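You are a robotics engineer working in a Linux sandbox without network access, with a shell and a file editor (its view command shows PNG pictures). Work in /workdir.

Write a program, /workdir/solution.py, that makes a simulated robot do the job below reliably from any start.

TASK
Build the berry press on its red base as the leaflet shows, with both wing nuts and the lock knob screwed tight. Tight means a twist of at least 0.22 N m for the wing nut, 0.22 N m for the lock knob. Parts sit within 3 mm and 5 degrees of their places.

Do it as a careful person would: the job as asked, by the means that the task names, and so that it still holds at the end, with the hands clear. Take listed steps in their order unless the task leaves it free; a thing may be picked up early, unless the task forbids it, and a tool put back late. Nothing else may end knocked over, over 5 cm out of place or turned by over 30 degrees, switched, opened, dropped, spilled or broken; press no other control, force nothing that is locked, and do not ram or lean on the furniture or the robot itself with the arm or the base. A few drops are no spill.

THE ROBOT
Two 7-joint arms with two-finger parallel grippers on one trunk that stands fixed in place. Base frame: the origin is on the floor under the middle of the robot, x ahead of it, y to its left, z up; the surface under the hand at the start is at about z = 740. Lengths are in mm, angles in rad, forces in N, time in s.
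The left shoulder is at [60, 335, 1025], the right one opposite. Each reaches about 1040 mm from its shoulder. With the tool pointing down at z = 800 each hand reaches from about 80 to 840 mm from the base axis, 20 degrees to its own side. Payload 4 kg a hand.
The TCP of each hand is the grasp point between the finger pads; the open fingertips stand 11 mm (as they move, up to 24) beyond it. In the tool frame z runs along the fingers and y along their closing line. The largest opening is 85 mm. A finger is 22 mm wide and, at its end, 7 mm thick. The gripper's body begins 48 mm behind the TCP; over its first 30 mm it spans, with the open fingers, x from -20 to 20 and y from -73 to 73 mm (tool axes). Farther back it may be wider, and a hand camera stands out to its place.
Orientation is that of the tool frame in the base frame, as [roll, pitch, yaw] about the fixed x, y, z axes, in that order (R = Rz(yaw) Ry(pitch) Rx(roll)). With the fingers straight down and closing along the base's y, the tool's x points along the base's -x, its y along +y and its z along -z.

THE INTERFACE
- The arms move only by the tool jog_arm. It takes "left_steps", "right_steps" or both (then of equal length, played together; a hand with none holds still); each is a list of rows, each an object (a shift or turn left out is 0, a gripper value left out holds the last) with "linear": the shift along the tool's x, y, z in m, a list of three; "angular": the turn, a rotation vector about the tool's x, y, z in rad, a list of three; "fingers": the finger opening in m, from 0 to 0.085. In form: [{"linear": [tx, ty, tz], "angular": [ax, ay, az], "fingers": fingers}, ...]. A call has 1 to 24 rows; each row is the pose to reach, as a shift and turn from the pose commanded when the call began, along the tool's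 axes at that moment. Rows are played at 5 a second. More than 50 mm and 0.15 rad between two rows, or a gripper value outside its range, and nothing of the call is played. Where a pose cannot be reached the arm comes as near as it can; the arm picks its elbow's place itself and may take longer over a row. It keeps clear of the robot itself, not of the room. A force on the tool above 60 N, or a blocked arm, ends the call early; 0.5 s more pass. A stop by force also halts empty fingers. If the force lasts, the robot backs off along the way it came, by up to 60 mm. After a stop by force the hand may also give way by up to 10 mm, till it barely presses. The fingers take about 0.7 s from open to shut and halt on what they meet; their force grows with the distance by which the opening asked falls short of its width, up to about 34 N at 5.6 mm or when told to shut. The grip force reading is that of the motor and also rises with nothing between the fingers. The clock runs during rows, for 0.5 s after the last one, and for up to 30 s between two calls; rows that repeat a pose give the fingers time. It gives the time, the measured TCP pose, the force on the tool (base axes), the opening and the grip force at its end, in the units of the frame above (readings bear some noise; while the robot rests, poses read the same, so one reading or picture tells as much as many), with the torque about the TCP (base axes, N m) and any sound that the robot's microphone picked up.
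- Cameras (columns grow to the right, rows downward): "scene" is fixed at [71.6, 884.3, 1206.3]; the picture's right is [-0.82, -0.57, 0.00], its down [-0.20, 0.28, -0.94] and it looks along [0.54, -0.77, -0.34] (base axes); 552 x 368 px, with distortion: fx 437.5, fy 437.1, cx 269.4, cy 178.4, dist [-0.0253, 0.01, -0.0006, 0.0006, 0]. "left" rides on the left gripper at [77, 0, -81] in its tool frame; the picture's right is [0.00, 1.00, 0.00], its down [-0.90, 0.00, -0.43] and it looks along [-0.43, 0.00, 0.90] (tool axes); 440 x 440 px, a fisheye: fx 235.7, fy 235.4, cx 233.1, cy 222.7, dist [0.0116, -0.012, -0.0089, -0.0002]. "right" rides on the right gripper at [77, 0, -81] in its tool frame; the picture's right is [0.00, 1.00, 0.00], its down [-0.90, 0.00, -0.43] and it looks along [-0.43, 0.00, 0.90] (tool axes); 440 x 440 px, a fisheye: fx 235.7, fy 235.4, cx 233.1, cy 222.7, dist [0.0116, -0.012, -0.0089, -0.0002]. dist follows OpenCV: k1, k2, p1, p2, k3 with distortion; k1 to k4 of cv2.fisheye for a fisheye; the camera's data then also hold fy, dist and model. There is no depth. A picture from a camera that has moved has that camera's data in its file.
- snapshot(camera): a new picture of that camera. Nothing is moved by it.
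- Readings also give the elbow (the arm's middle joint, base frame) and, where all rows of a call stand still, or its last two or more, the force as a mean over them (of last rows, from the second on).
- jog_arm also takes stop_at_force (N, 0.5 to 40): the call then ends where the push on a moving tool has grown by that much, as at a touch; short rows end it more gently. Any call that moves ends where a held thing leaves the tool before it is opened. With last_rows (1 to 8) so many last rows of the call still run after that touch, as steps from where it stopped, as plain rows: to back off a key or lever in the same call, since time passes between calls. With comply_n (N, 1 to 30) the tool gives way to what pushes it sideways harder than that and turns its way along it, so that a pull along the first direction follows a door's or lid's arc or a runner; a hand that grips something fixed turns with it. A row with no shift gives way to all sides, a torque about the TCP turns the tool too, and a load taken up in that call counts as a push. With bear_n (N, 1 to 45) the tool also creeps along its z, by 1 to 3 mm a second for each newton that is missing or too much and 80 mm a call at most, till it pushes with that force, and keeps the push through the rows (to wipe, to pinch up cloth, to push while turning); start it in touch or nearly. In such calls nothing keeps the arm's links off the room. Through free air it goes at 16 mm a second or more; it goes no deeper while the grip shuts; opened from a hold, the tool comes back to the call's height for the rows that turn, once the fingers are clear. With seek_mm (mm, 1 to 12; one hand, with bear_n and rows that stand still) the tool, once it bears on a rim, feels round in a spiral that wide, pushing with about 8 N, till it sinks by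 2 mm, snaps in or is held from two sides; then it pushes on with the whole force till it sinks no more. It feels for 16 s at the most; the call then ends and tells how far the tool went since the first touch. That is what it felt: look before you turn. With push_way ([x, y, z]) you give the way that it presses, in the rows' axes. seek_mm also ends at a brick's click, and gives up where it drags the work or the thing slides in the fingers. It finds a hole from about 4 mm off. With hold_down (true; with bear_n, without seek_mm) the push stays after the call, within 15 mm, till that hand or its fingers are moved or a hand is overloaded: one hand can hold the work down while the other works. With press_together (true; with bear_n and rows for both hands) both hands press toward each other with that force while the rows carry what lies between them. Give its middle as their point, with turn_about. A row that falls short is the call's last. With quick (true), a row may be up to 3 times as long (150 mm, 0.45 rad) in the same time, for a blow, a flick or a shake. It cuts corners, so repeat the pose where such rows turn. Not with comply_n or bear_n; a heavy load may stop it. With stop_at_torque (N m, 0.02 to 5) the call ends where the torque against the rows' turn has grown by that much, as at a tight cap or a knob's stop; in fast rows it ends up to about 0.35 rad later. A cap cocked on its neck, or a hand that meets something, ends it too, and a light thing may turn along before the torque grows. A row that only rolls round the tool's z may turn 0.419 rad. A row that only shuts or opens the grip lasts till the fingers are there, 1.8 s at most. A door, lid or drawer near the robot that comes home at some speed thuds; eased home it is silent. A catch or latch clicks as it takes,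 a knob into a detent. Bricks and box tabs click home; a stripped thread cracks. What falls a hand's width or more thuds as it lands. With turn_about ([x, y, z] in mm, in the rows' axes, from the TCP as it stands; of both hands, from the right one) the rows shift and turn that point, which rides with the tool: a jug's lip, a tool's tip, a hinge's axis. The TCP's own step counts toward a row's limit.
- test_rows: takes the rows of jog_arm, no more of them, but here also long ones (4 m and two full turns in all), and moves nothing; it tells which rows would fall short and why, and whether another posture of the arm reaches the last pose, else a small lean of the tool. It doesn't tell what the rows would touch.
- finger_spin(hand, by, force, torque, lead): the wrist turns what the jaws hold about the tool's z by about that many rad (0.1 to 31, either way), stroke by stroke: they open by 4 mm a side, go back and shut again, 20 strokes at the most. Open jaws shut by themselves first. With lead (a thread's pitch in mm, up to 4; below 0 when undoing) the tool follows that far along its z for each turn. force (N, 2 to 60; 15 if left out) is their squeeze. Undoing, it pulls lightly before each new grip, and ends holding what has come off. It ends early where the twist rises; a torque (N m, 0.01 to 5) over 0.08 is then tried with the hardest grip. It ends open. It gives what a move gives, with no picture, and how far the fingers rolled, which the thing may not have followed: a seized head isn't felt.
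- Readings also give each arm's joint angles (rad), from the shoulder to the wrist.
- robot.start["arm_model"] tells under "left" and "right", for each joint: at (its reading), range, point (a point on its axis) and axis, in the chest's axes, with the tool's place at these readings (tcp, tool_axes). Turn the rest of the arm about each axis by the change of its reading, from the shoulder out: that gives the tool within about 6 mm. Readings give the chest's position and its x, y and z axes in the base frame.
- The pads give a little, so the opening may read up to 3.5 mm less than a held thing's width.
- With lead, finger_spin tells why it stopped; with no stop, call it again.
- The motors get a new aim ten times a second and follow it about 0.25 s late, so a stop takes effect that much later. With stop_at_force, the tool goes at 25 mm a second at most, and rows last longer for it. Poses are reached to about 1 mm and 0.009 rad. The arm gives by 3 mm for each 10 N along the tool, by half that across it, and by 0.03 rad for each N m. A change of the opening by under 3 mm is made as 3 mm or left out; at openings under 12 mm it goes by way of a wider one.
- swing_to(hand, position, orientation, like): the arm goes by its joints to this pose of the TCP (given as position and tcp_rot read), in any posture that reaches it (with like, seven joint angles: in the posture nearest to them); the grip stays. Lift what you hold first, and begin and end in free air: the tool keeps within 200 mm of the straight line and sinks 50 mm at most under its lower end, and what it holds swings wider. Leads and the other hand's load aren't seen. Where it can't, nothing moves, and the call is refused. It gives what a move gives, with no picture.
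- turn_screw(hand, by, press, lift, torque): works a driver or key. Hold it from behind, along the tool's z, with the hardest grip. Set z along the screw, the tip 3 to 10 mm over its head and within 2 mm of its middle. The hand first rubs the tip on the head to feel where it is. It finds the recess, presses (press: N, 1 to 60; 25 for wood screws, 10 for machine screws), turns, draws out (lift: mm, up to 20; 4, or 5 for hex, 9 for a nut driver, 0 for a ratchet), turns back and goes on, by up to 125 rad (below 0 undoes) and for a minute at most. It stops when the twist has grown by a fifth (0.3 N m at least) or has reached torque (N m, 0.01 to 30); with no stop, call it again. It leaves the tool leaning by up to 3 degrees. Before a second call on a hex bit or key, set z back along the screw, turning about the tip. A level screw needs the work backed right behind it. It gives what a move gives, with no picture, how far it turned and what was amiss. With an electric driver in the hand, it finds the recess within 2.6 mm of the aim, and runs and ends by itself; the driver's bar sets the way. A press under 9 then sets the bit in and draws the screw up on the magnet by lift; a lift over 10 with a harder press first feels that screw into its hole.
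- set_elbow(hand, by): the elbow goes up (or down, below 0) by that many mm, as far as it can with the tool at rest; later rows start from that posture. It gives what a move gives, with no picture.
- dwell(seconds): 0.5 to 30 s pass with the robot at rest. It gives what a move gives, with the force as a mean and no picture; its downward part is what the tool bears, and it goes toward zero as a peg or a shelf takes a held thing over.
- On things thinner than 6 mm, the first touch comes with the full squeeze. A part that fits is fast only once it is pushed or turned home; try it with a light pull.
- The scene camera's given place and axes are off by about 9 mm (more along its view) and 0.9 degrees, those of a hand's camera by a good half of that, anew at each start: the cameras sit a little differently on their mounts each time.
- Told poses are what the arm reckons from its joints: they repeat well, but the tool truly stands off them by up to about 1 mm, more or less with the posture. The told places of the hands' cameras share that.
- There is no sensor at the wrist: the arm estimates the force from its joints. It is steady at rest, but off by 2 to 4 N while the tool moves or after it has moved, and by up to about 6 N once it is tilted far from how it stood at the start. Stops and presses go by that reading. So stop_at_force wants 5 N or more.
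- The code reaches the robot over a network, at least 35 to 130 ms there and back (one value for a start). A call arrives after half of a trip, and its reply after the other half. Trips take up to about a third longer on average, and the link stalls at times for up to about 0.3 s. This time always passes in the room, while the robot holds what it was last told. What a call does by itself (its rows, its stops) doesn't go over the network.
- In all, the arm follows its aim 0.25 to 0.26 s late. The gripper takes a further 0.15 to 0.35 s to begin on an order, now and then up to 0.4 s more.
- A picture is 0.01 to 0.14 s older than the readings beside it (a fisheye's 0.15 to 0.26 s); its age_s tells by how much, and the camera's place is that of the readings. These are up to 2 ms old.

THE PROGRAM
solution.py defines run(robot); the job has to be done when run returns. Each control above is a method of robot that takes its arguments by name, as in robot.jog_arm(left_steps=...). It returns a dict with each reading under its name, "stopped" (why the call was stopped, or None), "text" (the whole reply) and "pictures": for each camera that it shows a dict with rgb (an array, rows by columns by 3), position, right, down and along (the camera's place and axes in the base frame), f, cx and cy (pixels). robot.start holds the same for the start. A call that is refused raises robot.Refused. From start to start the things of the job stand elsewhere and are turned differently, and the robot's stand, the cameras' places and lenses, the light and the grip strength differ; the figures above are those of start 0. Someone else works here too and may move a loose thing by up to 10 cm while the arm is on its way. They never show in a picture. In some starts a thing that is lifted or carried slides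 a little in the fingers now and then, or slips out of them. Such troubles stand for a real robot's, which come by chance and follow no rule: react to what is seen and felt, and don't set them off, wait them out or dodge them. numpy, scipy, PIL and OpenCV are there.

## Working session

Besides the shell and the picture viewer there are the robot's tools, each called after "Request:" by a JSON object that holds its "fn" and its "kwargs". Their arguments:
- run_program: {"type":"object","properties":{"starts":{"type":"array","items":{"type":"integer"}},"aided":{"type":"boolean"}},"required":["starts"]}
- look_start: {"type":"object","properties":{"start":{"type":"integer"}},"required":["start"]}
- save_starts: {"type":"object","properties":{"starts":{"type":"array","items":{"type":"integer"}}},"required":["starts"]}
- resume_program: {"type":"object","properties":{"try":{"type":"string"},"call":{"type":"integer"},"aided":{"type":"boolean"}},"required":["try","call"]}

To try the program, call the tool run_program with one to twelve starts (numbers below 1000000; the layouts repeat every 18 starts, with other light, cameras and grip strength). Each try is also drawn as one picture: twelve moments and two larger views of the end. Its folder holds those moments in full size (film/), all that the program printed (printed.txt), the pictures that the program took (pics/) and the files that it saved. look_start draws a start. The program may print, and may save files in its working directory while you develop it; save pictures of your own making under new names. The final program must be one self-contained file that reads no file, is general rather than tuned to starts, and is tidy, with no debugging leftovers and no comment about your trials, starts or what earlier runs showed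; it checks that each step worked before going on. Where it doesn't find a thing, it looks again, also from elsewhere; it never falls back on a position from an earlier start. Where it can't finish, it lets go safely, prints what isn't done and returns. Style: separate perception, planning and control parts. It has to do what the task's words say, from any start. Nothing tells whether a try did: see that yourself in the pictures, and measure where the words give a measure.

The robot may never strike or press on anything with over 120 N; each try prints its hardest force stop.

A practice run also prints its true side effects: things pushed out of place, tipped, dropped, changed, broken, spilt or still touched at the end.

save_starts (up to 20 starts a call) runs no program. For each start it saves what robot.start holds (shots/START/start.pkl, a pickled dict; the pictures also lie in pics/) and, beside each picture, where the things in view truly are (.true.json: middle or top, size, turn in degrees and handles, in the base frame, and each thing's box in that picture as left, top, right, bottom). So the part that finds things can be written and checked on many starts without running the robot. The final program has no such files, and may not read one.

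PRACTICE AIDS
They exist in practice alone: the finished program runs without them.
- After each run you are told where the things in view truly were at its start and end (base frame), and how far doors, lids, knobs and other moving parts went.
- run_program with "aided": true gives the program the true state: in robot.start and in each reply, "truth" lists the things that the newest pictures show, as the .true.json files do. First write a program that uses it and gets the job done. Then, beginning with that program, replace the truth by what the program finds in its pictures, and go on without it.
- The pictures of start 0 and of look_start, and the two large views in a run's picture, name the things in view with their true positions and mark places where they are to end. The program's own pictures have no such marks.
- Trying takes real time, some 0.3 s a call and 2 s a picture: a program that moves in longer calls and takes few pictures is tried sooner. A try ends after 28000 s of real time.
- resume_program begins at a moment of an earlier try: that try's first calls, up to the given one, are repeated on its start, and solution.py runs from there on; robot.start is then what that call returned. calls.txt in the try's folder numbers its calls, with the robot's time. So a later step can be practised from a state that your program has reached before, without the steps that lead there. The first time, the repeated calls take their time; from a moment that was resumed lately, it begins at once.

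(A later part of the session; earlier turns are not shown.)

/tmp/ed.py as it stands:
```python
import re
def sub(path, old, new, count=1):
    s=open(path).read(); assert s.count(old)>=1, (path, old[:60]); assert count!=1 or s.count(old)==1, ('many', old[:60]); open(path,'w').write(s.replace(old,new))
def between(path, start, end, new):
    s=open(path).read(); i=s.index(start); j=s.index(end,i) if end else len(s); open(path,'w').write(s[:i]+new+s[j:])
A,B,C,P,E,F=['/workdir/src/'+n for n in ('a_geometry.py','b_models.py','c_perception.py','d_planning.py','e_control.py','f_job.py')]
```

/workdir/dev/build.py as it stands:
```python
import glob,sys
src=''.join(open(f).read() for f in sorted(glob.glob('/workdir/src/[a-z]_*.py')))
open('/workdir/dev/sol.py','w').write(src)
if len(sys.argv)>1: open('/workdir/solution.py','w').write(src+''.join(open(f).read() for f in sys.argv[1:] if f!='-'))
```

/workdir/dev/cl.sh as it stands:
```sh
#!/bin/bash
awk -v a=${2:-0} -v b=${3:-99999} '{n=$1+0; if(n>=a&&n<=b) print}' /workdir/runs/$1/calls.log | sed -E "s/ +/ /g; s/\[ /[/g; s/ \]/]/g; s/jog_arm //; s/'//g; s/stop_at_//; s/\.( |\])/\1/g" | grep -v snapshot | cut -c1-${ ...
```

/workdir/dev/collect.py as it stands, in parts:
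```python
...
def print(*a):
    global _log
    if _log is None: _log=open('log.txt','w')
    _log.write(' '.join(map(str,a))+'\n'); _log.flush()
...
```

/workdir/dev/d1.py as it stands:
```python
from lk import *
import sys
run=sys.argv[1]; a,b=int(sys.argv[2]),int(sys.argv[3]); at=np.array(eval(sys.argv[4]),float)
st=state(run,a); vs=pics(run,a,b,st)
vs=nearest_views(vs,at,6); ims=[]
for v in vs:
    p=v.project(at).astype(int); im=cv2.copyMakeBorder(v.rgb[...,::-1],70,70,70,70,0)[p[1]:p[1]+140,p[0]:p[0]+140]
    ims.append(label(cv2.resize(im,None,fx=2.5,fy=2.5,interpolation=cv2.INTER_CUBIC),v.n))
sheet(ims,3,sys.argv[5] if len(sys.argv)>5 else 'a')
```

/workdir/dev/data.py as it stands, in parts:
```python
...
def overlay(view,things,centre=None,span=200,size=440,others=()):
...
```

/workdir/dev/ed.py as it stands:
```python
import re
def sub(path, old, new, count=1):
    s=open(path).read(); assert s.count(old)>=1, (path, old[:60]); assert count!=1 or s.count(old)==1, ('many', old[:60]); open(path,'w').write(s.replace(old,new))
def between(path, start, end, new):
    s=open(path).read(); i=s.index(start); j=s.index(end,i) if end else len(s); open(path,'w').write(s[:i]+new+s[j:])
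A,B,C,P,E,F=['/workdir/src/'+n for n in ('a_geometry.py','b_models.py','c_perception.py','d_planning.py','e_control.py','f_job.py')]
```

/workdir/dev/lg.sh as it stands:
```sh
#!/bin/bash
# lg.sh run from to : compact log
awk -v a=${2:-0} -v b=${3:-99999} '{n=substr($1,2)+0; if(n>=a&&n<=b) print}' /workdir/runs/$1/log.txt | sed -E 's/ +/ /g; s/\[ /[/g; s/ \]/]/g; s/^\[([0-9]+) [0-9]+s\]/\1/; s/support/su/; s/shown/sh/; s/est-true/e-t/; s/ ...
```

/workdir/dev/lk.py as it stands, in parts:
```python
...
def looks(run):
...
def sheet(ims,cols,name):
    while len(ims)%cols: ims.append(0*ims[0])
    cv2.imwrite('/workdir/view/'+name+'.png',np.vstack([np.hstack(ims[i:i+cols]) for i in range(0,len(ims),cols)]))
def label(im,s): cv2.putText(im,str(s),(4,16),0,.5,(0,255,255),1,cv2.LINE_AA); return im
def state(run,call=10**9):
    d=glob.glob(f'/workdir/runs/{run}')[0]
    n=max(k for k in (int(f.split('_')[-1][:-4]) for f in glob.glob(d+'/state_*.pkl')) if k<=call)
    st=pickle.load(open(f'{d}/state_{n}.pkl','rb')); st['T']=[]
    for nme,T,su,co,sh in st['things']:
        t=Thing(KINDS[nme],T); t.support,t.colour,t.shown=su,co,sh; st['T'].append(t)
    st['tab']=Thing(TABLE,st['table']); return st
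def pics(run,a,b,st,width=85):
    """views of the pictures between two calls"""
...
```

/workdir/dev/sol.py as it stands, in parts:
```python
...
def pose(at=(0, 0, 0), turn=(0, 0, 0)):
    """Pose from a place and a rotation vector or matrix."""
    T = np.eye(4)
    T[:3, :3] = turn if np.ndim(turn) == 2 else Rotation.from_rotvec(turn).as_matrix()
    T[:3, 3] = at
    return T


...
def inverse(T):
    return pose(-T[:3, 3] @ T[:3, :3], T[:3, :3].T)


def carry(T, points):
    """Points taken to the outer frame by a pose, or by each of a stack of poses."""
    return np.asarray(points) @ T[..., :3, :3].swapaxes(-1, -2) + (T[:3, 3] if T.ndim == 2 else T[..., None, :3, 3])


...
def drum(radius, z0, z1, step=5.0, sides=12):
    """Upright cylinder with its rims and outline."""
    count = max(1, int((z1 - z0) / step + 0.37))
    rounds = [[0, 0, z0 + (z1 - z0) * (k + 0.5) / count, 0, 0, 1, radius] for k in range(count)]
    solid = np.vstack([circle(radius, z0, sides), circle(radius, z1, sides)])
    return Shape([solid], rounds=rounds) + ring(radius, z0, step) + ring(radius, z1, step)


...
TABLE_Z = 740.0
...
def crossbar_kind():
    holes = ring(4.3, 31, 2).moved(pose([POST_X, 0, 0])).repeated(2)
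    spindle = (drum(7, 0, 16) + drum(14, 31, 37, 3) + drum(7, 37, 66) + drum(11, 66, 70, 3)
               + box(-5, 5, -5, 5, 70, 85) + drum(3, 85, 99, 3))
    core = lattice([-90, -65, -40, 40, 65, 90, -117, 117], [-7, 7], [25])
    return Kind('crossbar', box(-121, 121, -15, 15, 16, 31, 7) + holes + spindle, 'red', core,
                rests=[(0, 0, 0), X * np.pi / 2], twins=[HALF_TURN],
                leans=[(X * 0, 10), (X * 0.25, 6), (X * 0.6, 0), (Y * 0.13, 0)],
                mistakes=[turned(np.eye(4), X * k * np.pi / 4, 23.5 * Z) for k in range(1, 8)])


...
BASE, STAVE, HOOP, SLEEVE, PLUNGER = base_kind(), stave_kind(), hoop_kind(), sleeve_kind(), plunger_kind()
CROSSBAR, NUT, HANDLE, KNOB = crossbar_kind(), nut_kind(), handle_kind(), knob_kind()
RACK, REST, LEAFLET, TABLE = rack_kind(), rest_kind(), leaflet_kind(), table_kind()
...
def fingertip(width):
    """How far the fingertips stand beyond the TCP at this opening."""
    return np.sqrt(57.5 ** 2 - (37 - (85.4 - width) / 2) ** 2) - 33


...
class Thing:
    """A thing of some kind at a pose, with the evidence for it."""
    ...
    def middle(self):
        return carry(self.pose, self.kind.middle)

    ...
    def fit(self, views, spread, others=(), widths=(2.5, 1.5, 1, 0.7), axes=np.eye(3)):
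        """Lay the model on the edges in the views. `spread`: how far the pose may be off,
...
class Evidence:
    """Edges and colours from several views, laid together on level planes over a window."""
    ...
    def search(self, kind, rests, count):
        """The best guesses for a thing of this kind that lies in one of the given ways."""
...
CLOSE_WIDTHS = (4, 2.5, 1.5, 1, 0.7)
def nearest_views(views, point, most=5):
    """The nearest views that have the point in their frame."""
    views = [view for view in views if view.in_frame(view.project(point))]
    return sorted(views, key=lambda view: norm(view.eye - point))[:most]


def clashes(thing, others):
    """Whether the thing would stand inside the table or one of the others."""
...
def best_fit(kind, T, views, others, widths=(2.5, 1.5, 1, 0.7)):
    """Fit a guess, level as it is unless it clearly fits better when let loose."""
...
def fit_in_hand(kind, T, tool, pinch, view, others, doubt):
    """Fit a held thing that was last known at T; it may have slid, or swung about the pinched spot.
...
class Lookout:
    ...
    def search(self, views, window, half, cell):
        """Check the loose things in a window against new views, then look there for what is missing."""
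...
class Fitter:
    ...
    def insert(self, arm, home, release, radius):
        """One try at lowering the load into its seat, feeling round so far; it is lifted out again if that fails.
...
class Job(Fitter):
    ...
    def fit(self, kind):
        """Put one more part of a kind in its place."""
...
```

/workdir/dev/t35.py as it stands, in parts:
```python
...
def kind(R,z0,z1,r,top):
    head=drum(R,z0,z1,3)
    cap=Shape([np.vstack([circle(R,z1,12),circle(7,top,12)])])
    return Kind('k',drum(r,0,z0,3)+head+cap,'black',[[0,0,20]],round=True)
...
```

```bash
cd /workdir; for s in 3022 3040; do python3 - <<EOF
import sys; sys.path.insert(0,'dev')
from lk import *
st=state('017_start$s',100); TB=st['tab']
for t in st['T']:
    if t.kind in (REST,CROSSBAR,RACK): print(t.kind.name,t.middle,carry(inverse(TB.pose),t.middle),f'yaw {np.degrees(np.arctan2(t.pose[1,0],t.pose[0,0])):.0f} su {t.support:.2f}', t.pose[:3,:3].round(2).tolist())
EOF
done; dev/cl.sh 017_start3022 572 588; python3 dev/d1.py 017_start3022 1 60 "[654,196,770]" a
```

```text
rack [399.32 738.63 755.8 ] [-39.69 269.88  15.81] yaw 135 su 0.76 [[-0.71, -0.71, -0.0], [0.71, -0.71, -0.0], [-0.0, -0.0, 1.0]]
crossbar [653.8  195.33 792.68] [-244.35 -294.08   52.66] yaw -38 su 0.69 [[0.78, 0.48, 0.41], [-0.62, 0.71, 0.34], [-0.13, -0.51, 0.85]]
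rest [653.8  195.33 752.5 ] [-244.35 -294.08   12.48] yaw -38 su 0.00 [[0.78, 0.62, 0.0], [-0.62, 0.78, 0.0], [-0.0, -0.0, 1.0]]
rack [399.61 739.88 755.8 ] [-39.53 270.18  15.81] yaw 135 su 0.78 [[-0.71, -0.71, -0.0], [0.71, -0.71, -0.0], [0.0, -0.0, 1.0]]
crossbar [654.26 195.59 791.74] [-244.63 -294.65   51.72] yaw 142 su 0.69 [[-0.78, -0.48, 0.41], [0.62, -0.71, 0.34], [0.13, 0.51, 0.85]]
rest [654.26 195.59 752.5 ] [-244.63 -294.65   12.49] yaw 142 su 0.00 [[-0.78, -0.62, 0.0], [0.62, -0.78, 0.0], [0.0, 0.0, 1.0]]
572 877.8 dwell {seconds: 0.5} 
573 883.2 l 14 p[670.4 192.1 907.2] F[1 -0.3 0.4] M[0.04, 0.22, 0.01] w26.4/0.1 q7 1.939 
574 884.2 dwell {seconds: 0.5} 
576 885.4 dwell {seconds: 0.5} 
577 886.3 l 1 p[669 195.8 880.8] F[-0.2 0.1 0.6] M[-0.12, 0.02, -0.09] w26.4/0.1 q7 1.957 
578 888.5 {force: 12} l 1 p[666.7 202.4 840.2] F[0.3 -0.8 1.1] M[-0.1, -0.02, 0.16] w26.1/0.1 q7 1.943 
579 889.5 {force: 12} l 2 p[666.8 203.1 835.5] F[1.2 -0.2 1.6] M[-0.02, 0.17, 0.04] w26.4/0.0 q7 1.944 
580 890.8 l 2 p[667.7 203.5 838.8] F[0.7 0.7 3.3] M[-0.16, 0.01, -0.26] w9.9/41.0 q7 1.946 
581 891.8 l 2 p[667.7 203.5 838.7] F[0.2 0.8 4.3] M[-0.19, 0.05, -0.24] w9.9/40.7 q7 1.944 
582 895.3 {force: 25} l 15 p[639.6 139 837.6] F[1.1 0.7 -2.2] M[-0.03, 0.14, 0.12] w9.9/40.9 q7 1.834 
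583 898.9 {force: 25} l 15 p[618.3 82.7 855.2] F[2 1.2 -4.2] M[-0.01, 0.24, -0.08] w9.9/40.7 q7 1.744 
584 899.9 l 2 p[618.2 84.1 901.8] F[0.2 -0.8 -4.2] M[0.09, -0.05, -0.01] w9.9/40.8 q7 1.756 
585 901.0 dwell {seconds: 0.5} 
587 902.1 dwell {seconds: 0.5} 
588 908.1 l 23 p[596.3 278.8 1103.3] F[1.2 -0.5 -4.9] M[0.08, 0.32, 0.02] w9.9/41.0 q7 0.084 Traceback (most recent call last):
  File "/workdir/dev/d1.py", line 4, in <module>
    st=state(run,a); vs=pics(run,a,b,st)
  File "/workdir/dev/lk.py", line 23, in state
    n=max(k for k in (int(f.split('_')[-1][:-4]) for f in glob.glob(d+'/state_*.pkl')) if k<=call)
ValueError: max() iterable argument is empty
```

View /workdir/view/a.png

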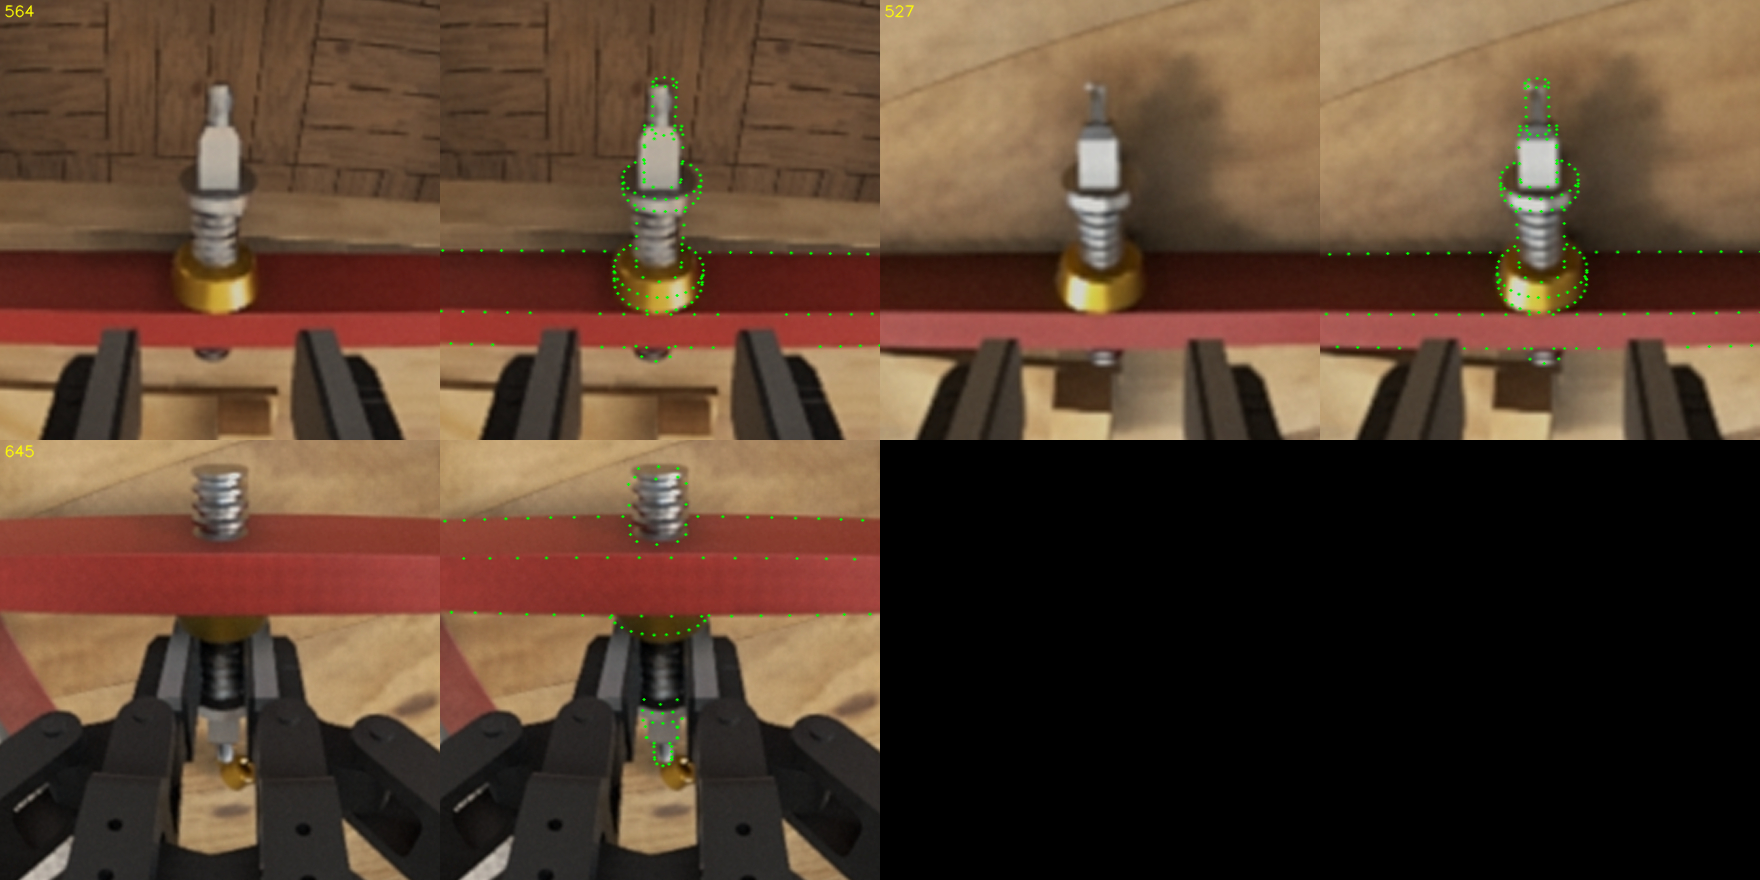

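```bash
cd /workdir/dev; cat > /tmp/q4.py <<'EOF'
import sys; sys.path.insert(0,'/workdir/dev')
from lk import *
run='017_start3022'; st=state(run,100); vs=pics(run,0,st['call'],st); at=np.array([654,196,760.])
ims=[label(overlay(v,[],at,330,400),v.n) for v in nearest_views(vs,at,4)]
for L in looks(run):
    if L['call'] in (576,587): ims.append(label(overlay(L['view'],[],at,330,400),L['call']))
run='017_start3040'
for L in looks(run):
    if L['call'] in (564,575): ims.append(label(overlay(L['view'],[],at,330,400),L['call']))
sheet(ims,4,'b')
EOF
python3 /tmp/q4.py; grep -h "rest" ../runs/017_start3022/*.txt | grep -v "^\[" | cut -c1-200 | head -5; ls ../runs/017_start3022 | head -30
```

```text
calls.log
calls.txt
film
film.png
log.txt
looks.pkl
pics
printed.txt
solution.py
state_1120.pkl
state_144.pkl
state_179.pkl
state_241.pkl
state_312.pkl
state_373.pkl
state_408.pkl
state_475.pkl
state_48.pkl
state_505.pkl
state_537.pkl
state_572.pkl
state_604.pkl
state_763.pkl
state_84.pkl
state_926.pkl
state_961.pkl
```

View /workdir/view/b.png

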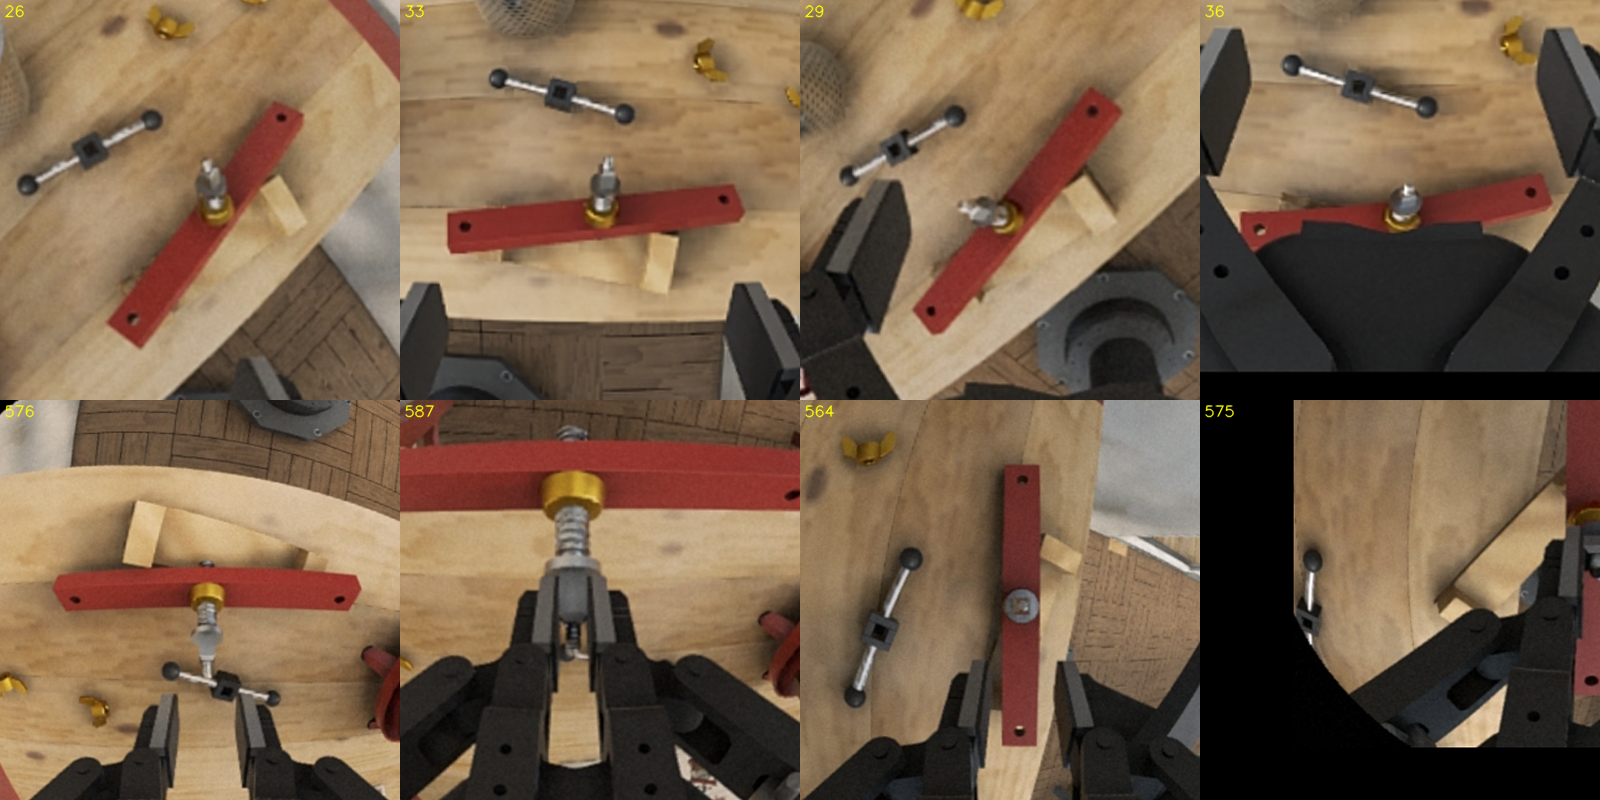

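```bash
cd /workdir/dev; cat > /tmp/e2.py <<'EOF'
import sys; sys.path.insert(0,'/workdir/dev')
from ed import *
sub(B,"drum(14, 31, 37, 3) + drum(7, 37, 66)","drum(12, 31, 41, 3) + drum(7, 41, 66)")
EOF
python3 /tmp/e2.py; python3 build.py; cat > /tmp/q5.py <<'EOF'
import sys; sys.path.insert(0,'/workdir/dev')
from lk import *
cv2.setNumThreads(1)
ims=[]
for run in sorted(glob.glob('/workdir/runs/01[47]_start*')):
    run=run.split('/')[-1]; n=min(int(f.split('_')[-1][:-4]) for f in glob.glob(f'/workdir/runs/{run}/state_*.pkl')); st=state(run,n)
    rest=[t for t in st['T'] if t.kind is REST][0]; bar=[t for t in st['T'] if t.kind is CROSSBAR][0]
    if rest.support>0:
        print(run,int(run[-4:])%18,'found',f'{rest.support:.2f}',(rest.middle-bar.middle).round(), 'clash' if clashes(rest,[bar]) else ''); continue
    vs=pics(run,0,n,st); others=[t for t in st['T'] if t is not rest]; t0=time.process_time()
    V=nearest_views(vs,bar.middle)
    G=Evidence(V,pose([*bar.middle[:2],TABLE_Z]),np.array([60,60]),2.0,st['tab'],others).search(REST,REST.rests,8)
    F=sorted([best_fit(REST,T,V,others) for T in G],key=lambda t:-t.score)
    print(run,int(run[-4:])%18,f'{time.process_time()-t0:.1f}s',[f'{t.score:.2f} {(t.middle-bar.middle)[:2].round()}'+'c'*clashes(t,others) for t in F[:4]])
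    ims.append(label(overlay(V[0],F[:1],bar.middle,300,300,others),run[-4:]))
sheet(ims,4,'b')
EOF
python3 /tmp/q5.py
```

```text
014_start3006 0 found 0.62 [-41. 102. -37.] 
014_start3007 1 found 0.67 [ 34. -93. -45.] 
014_start3008 2 found 0.67 [ 11.  98. -44.] 
014_start3009 3 1.2s ['0.41 [-0.  1.]', '0.35 [  0. -21.]', '0.30 [  1. -37.]', '0.28 [-1. 25.]']
014_start3010 4 found 0.58 [  13. -127.  -40.] 
014_start3011 5 1.8s ['0.54 [-0.  1.]', '0.43 [  2. -20.]', '0.41 [-2. 15.]', '0.37 [  4. -35.]']
014_start3012 6 found 0.57 [  15. -124.  -41.] 
014_start3013 7 1.5s ['0.56 [-27. -29.]', '0.38 [-41. -27.]', '0.35 [-32. -51.]c', '0.32 [ 9. 14.]']
014_start3014 8 found 0.53 [-192.  151.  -37.] 
014_start3015 9 1.8s ['0.45 [-0.  1.]', '0.37 [  2. -21.]', '0.35 [-2. 23.]', '0.31 [  4. -36.]']
014_start3016 10 found 0.68 [ 31. 116.  -2.] 
014_start3017 11 found 0.68 [ 60.  43. -37.] 
017_start3018 12 found 0.67 [-49. 125. -37.] 
017_start3019 13 found 0.59 [  33. -217.  -37.] 
017_start3020 14 found 0.62 [116. -50.  -2.] 
017_start3021 15 found 0.54 [-21. 118. -41.] 
017_start3022 16 1.3s ['0.54 [-42. -14.]', '0.28 [-29. -33.]', '0.26 [-58.   5.]', '0.26 [ 22. -30.]c']
017_start3023 17 found 0.60 [-46.  -6. -37.] 
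017_start3027 3 1.4s ['0.54 [-0.  1.]', '0.44 [  0. -21.]', '0.43 [-1. 21.]', '0.32 [  0. -56.]']
017_start3034 10 found 0.62 [ 31. 116.  -2.] 
017_start3036 12 found 0.65 [-49. 125. -37.] 
017_start3037 13 found 0.55 [  33. -217.  -37.] 
017_start3039 15 found 0.59 [-21. 118. -40.] 
017_start3040 16 1.5s ['0.56 [-41. -13.]', '0.34 [-29. -32.]', '0.25 [-23.   1.]c', '0.24 [ 40. -41.]c']
```

View /workdir/view/b.png

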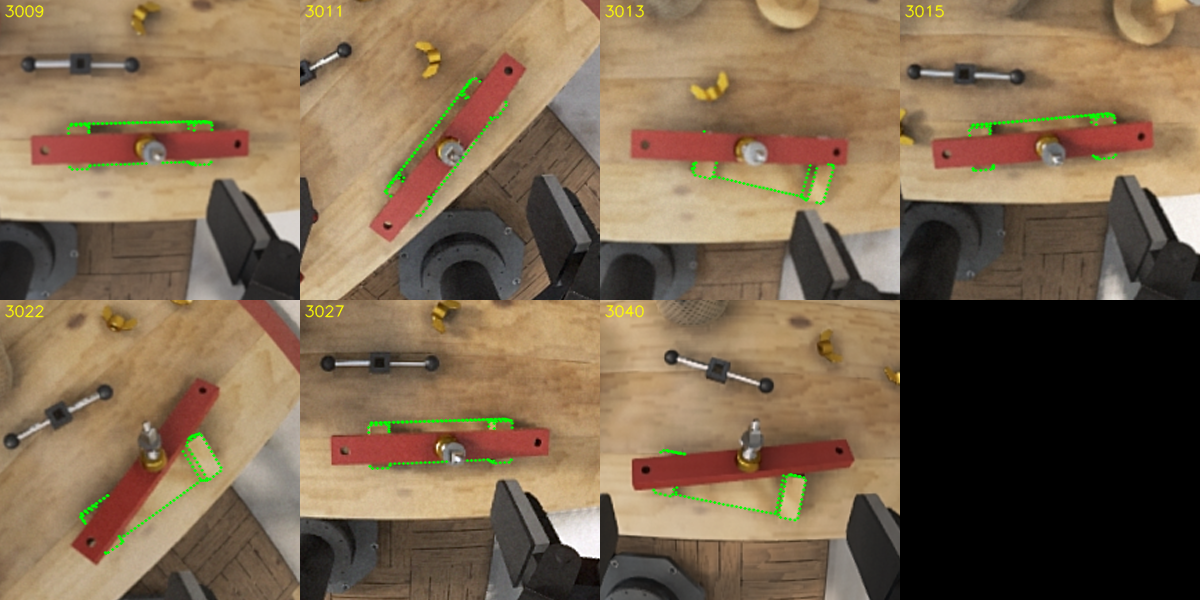

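```bash
cd /workdir; grep -n "MISHAP" runs/017_start3039/log.txt; n=$(grep MISHAP runs/017_start3039/log.txt | head -1 | sed 's/^\[\([0-9]*\).*/\1/'); dev/lg.sh 017_start3039 $((n-50)) $((n+40)); dev/cl.sh 017_start3039 $((n-28)) $n
```

```text
78:[320 590s] MISHAP the stave is not seated
274 confirm moved 3.0 turn 0.4 e-t [-3.5 0.7 0] tilt 90/90 yaw -19/-15
284 in hand su 0.57 sh 0.88 moved [1.2 -0 1.9] turn [0.7 1.2 -0.6] e-t [-1.4 0.3 -1] tilt 91/90 yaw 165/65
288 in hand su 0.74 sh 0.85 moved [-0.1 -0.1 0.2] turn [0 0 -0] e-t [-1 0.6 -0.5] tilt 0/179 yaw -90/90
292 in hand su 0.73 sh 0.60 moved [-0.1 -0.3 0.2] turn [-0 0 0] e-t [-0.5 1.1 -0.9] tilt 0/179 yaw -90/89
292 press su 0.65 sh 0.53 moved [-1.7 0.3 -0.6] e-t [-1.4 -0 -0.6] tilt 0/0 yaw -90/-90
298 in hand su 0.80 sh 0.55 moved [-5.2 -0.9 5.8] turn [-0.4 -0.7 -0.3] e-t [-0.1 9 1.1] tilt 1/179 yaw -89/90
302 in hand su 0.75 sh 0.63 moved [-0.3 -0.2 0.5] turn [-0 -0 0] e-t [0.6 9.6 1] tilt 1/179 yaw -89/90
302 press su 0.63 sh 0.56 moved [-0.2 -0.1 -0.6] e-t [-1.2 -0 -0.6] tilt 0/0 yaw -90/-90
305 SEEK 6 it sank and bears again, or i
308 in hand su 0.80 sh 0.61 moved [-3.7 -0.3 3.2] turn [-0.2 0.8 0.1] e-t [0.4 15.7 1.8] tilt 0/179 yaw -89/90
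308 release at [626.4 -36.3 848.8] tool tilt 61 F [-1.7 3.9 5]
314 on seat su 0.77 sh 0.65 views 1 misfit 2.29 moved [4.4 4.8 5.5] e-t [3.7 20.8 -2] tilt 2/180 yaw -85/90
320 on seat su 0.35 sh 0.87 views 3 misfit 2.56 moved [0.9 -4.7 6.7] e-t [0.2 11.4 -0.8] tilt 1/180 yaw -91/90
320 MISHAP the stave is not seated
320 SEARCH NEAR [624.3 -36.9 837.5]
329 missing {'stave': 1}
329 FETCH stave at [803.8 190.1 746] left tilt 30 w 36 cost 5.1 direct False moves 2 [0 0 3]
334 confirm moved 0.4 turn 0.1 e-t [-0.4 -1.3 0] tilt 90/90 yaw 103/-74
344 in hand su 0.38 sh 0.85 moved [-0.1 0.3 -0.5] turn [0.1 0.1 -0.2] e-t [0.2 -1.1 0.1] tilt 90/90 yaw 59/-77
344 SET DOWN
348 in hand su 0.79 sh 0.85 moved [-0.1 0 -0.1] turn [0 0 -0.1] e-t [-0.1 0.9 0.3] tilt 0/0 yaw 150/-30
350 release at [569.4 520.3 798.4] tool tilt 60 F [-1.6 -0.6 3.3]
356 confirm moved 0.7 turn 1.1 e-t [1.1 -0.3 0.5] tilt 0/0 yaw 149/-30
356 FETCH stave at [570.1 519.7 797.5] left tilt 20 w 12 cost 0.4 direct True moves 2 [0 0 3]
292 549.5 dwell {seconds: 0.5} 
293 550.3 r 1 p[624.9 -61.7 920.3] F[0 3.8 1.4] M[-0.57, 0.03, 0.1] w36.0/38.8 q7 -1.047 
294 552.3 {force: 10} r 7 p[624.5 -60.7 907.8] F[-1.2 3.6 2.2] M[-0.73, 0.02, -0.01] w36.0/38.2 q7 -1.014 
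295 553.3 {force: 10} r 2 p[624.7 -60.3 902.7] F[-1.1 2.6 3.3] M[-0.84, -0.1, -0.05] w36.0/38.6 q7 -1.021 
296 554.3 dwell {seconds: 0.5} 
298 555.5 dwell {seconds: 0.5} 
299 556.8 r 3 p[624.1 -60.4 925.7] F[-0.9 3.2 0.2] M[-0.46, -0.13, 0.02] w36.0/38.3 q7 -1.061 
300 557.9 dwell {seconds: 0.5} 
302 559.1 dwell {seconds: 0.5} 
303 560.2 r 2 p[623.5 -68.8 918.8] F[0 3.8 2.7] M[-0.82, 0.0, 0.08] w36.0/38.3 q7 -1.042 
304 562.2 {force: 10} r 7 p[623.6 -68.3 914.4] F[-0.8 2.6 3.9] M[-0.79, -0.03, -0.08] w36.0/38.7 q7 -1.03 stopped in row 7 (right hand): the force on the tool changed by 
305 573.1 {bear_n: 8, seek_mm: 6, push_way: [0.87, -0.01, 0.49]} r 3 p[625.6 -73.3 898.5] F[-1.9 3.7 6.2] M[-1.07, -0.09, -0.02] w36.0/38.5 q7 -0.998 stopped in row 3 (ri
306 574.2 dwell {seconds: 0.5} 
308 575.4 dwell {seconds: 0.5} 
309 576.8 r 2 p[625.7 -73.2 898.8] F[-1.6 4.1 5.1] M[-1.08, -0.07, 0.01] w50.0/0.0 q7 -1.0 
310 578.3 {force: 15} r 4 p[626.4 -94.7 910.4] F[-1.3 4.9 2.1] M[-0.81, -0.04, -0.11] w50.0/0.0 q7 -1.011 
311 579.3 r 2 p[626.7 -139.3 935.2] F[-0.4 4.5 3.4] M[-0.81, 0.04, -0.06] w50.0/0.1 q7 -1.031 
312 580.4 dwell {seconds: 0.5} 
314 581.6 dwell {seconds: 0.5} 
315 584.4 r 10 p[643.5 -74 958.9] F[-0.3 -0.7 1.1] M[-0.1, -0.02, -0.08] w85.2/0.0 q7 -1.164 
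316 585.5 dwell {seconds: 0.5} 
318 588.7 r 12 p[582.4 -8 955.5] F[-0.8 0.2 0.4] M[-0.23, -0.22, -0.06] w85.2/0.1 q7 -1.047 
319 589.8 dwell {seconds: 0.5} 
```

```bash
cd /workdir/dev; cat > /tmp/q6.py <<'EOF'
import sys; sys.path.insert(0,'/workdir/dev')
from lk import *
ims=[]; run='017_start3039'; LS=looks(run)
for k,L in enumerate(LS):
    if L['call'] in (292,298,308):
        t=Thing(STAVE,L['tool']@L['load'][1]); at=t.middle+Z*15
        t2=fit_in_hand(STAVE,t.pose,L['tool'],carry(L['tool'],Z*(fingertip(36)-7)),L['view'],L['things'],0.4)
        t1=Thing(STAVE,t.pose).fit([L['view']],0.4*np.array([1,.6,1,.008,.008,.008]),L['things'],CLOSE_WIDTHS[2:],L['tool'][:3,:3])
        print(L['call'],t1.support,t2.support)
        ims.append(label(overlay(L['view'],[],at,170,420),L['call'])); ims.append(overlay(L['view'],[t1,t2],at,170,420,L['things']))
    if L['call'] in (314,): ims.append(label(overlay(L['view'],[],[625,-45,850],200,420),L['call']))
st=state(run,320)
for v in pics(run,315,320,st): ims.append(label(overlay(v,[],[625,-45,850],200,420),v.n))
sheet(ims,4,'b')
EOF
python3 /tmp/q6.py
```

```text
292 0.7282592698537195 0.7282592698537195
298 0.5242054960034379 0.7985357191237752
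308 0.6412815189124579 0.7995246901717633
```

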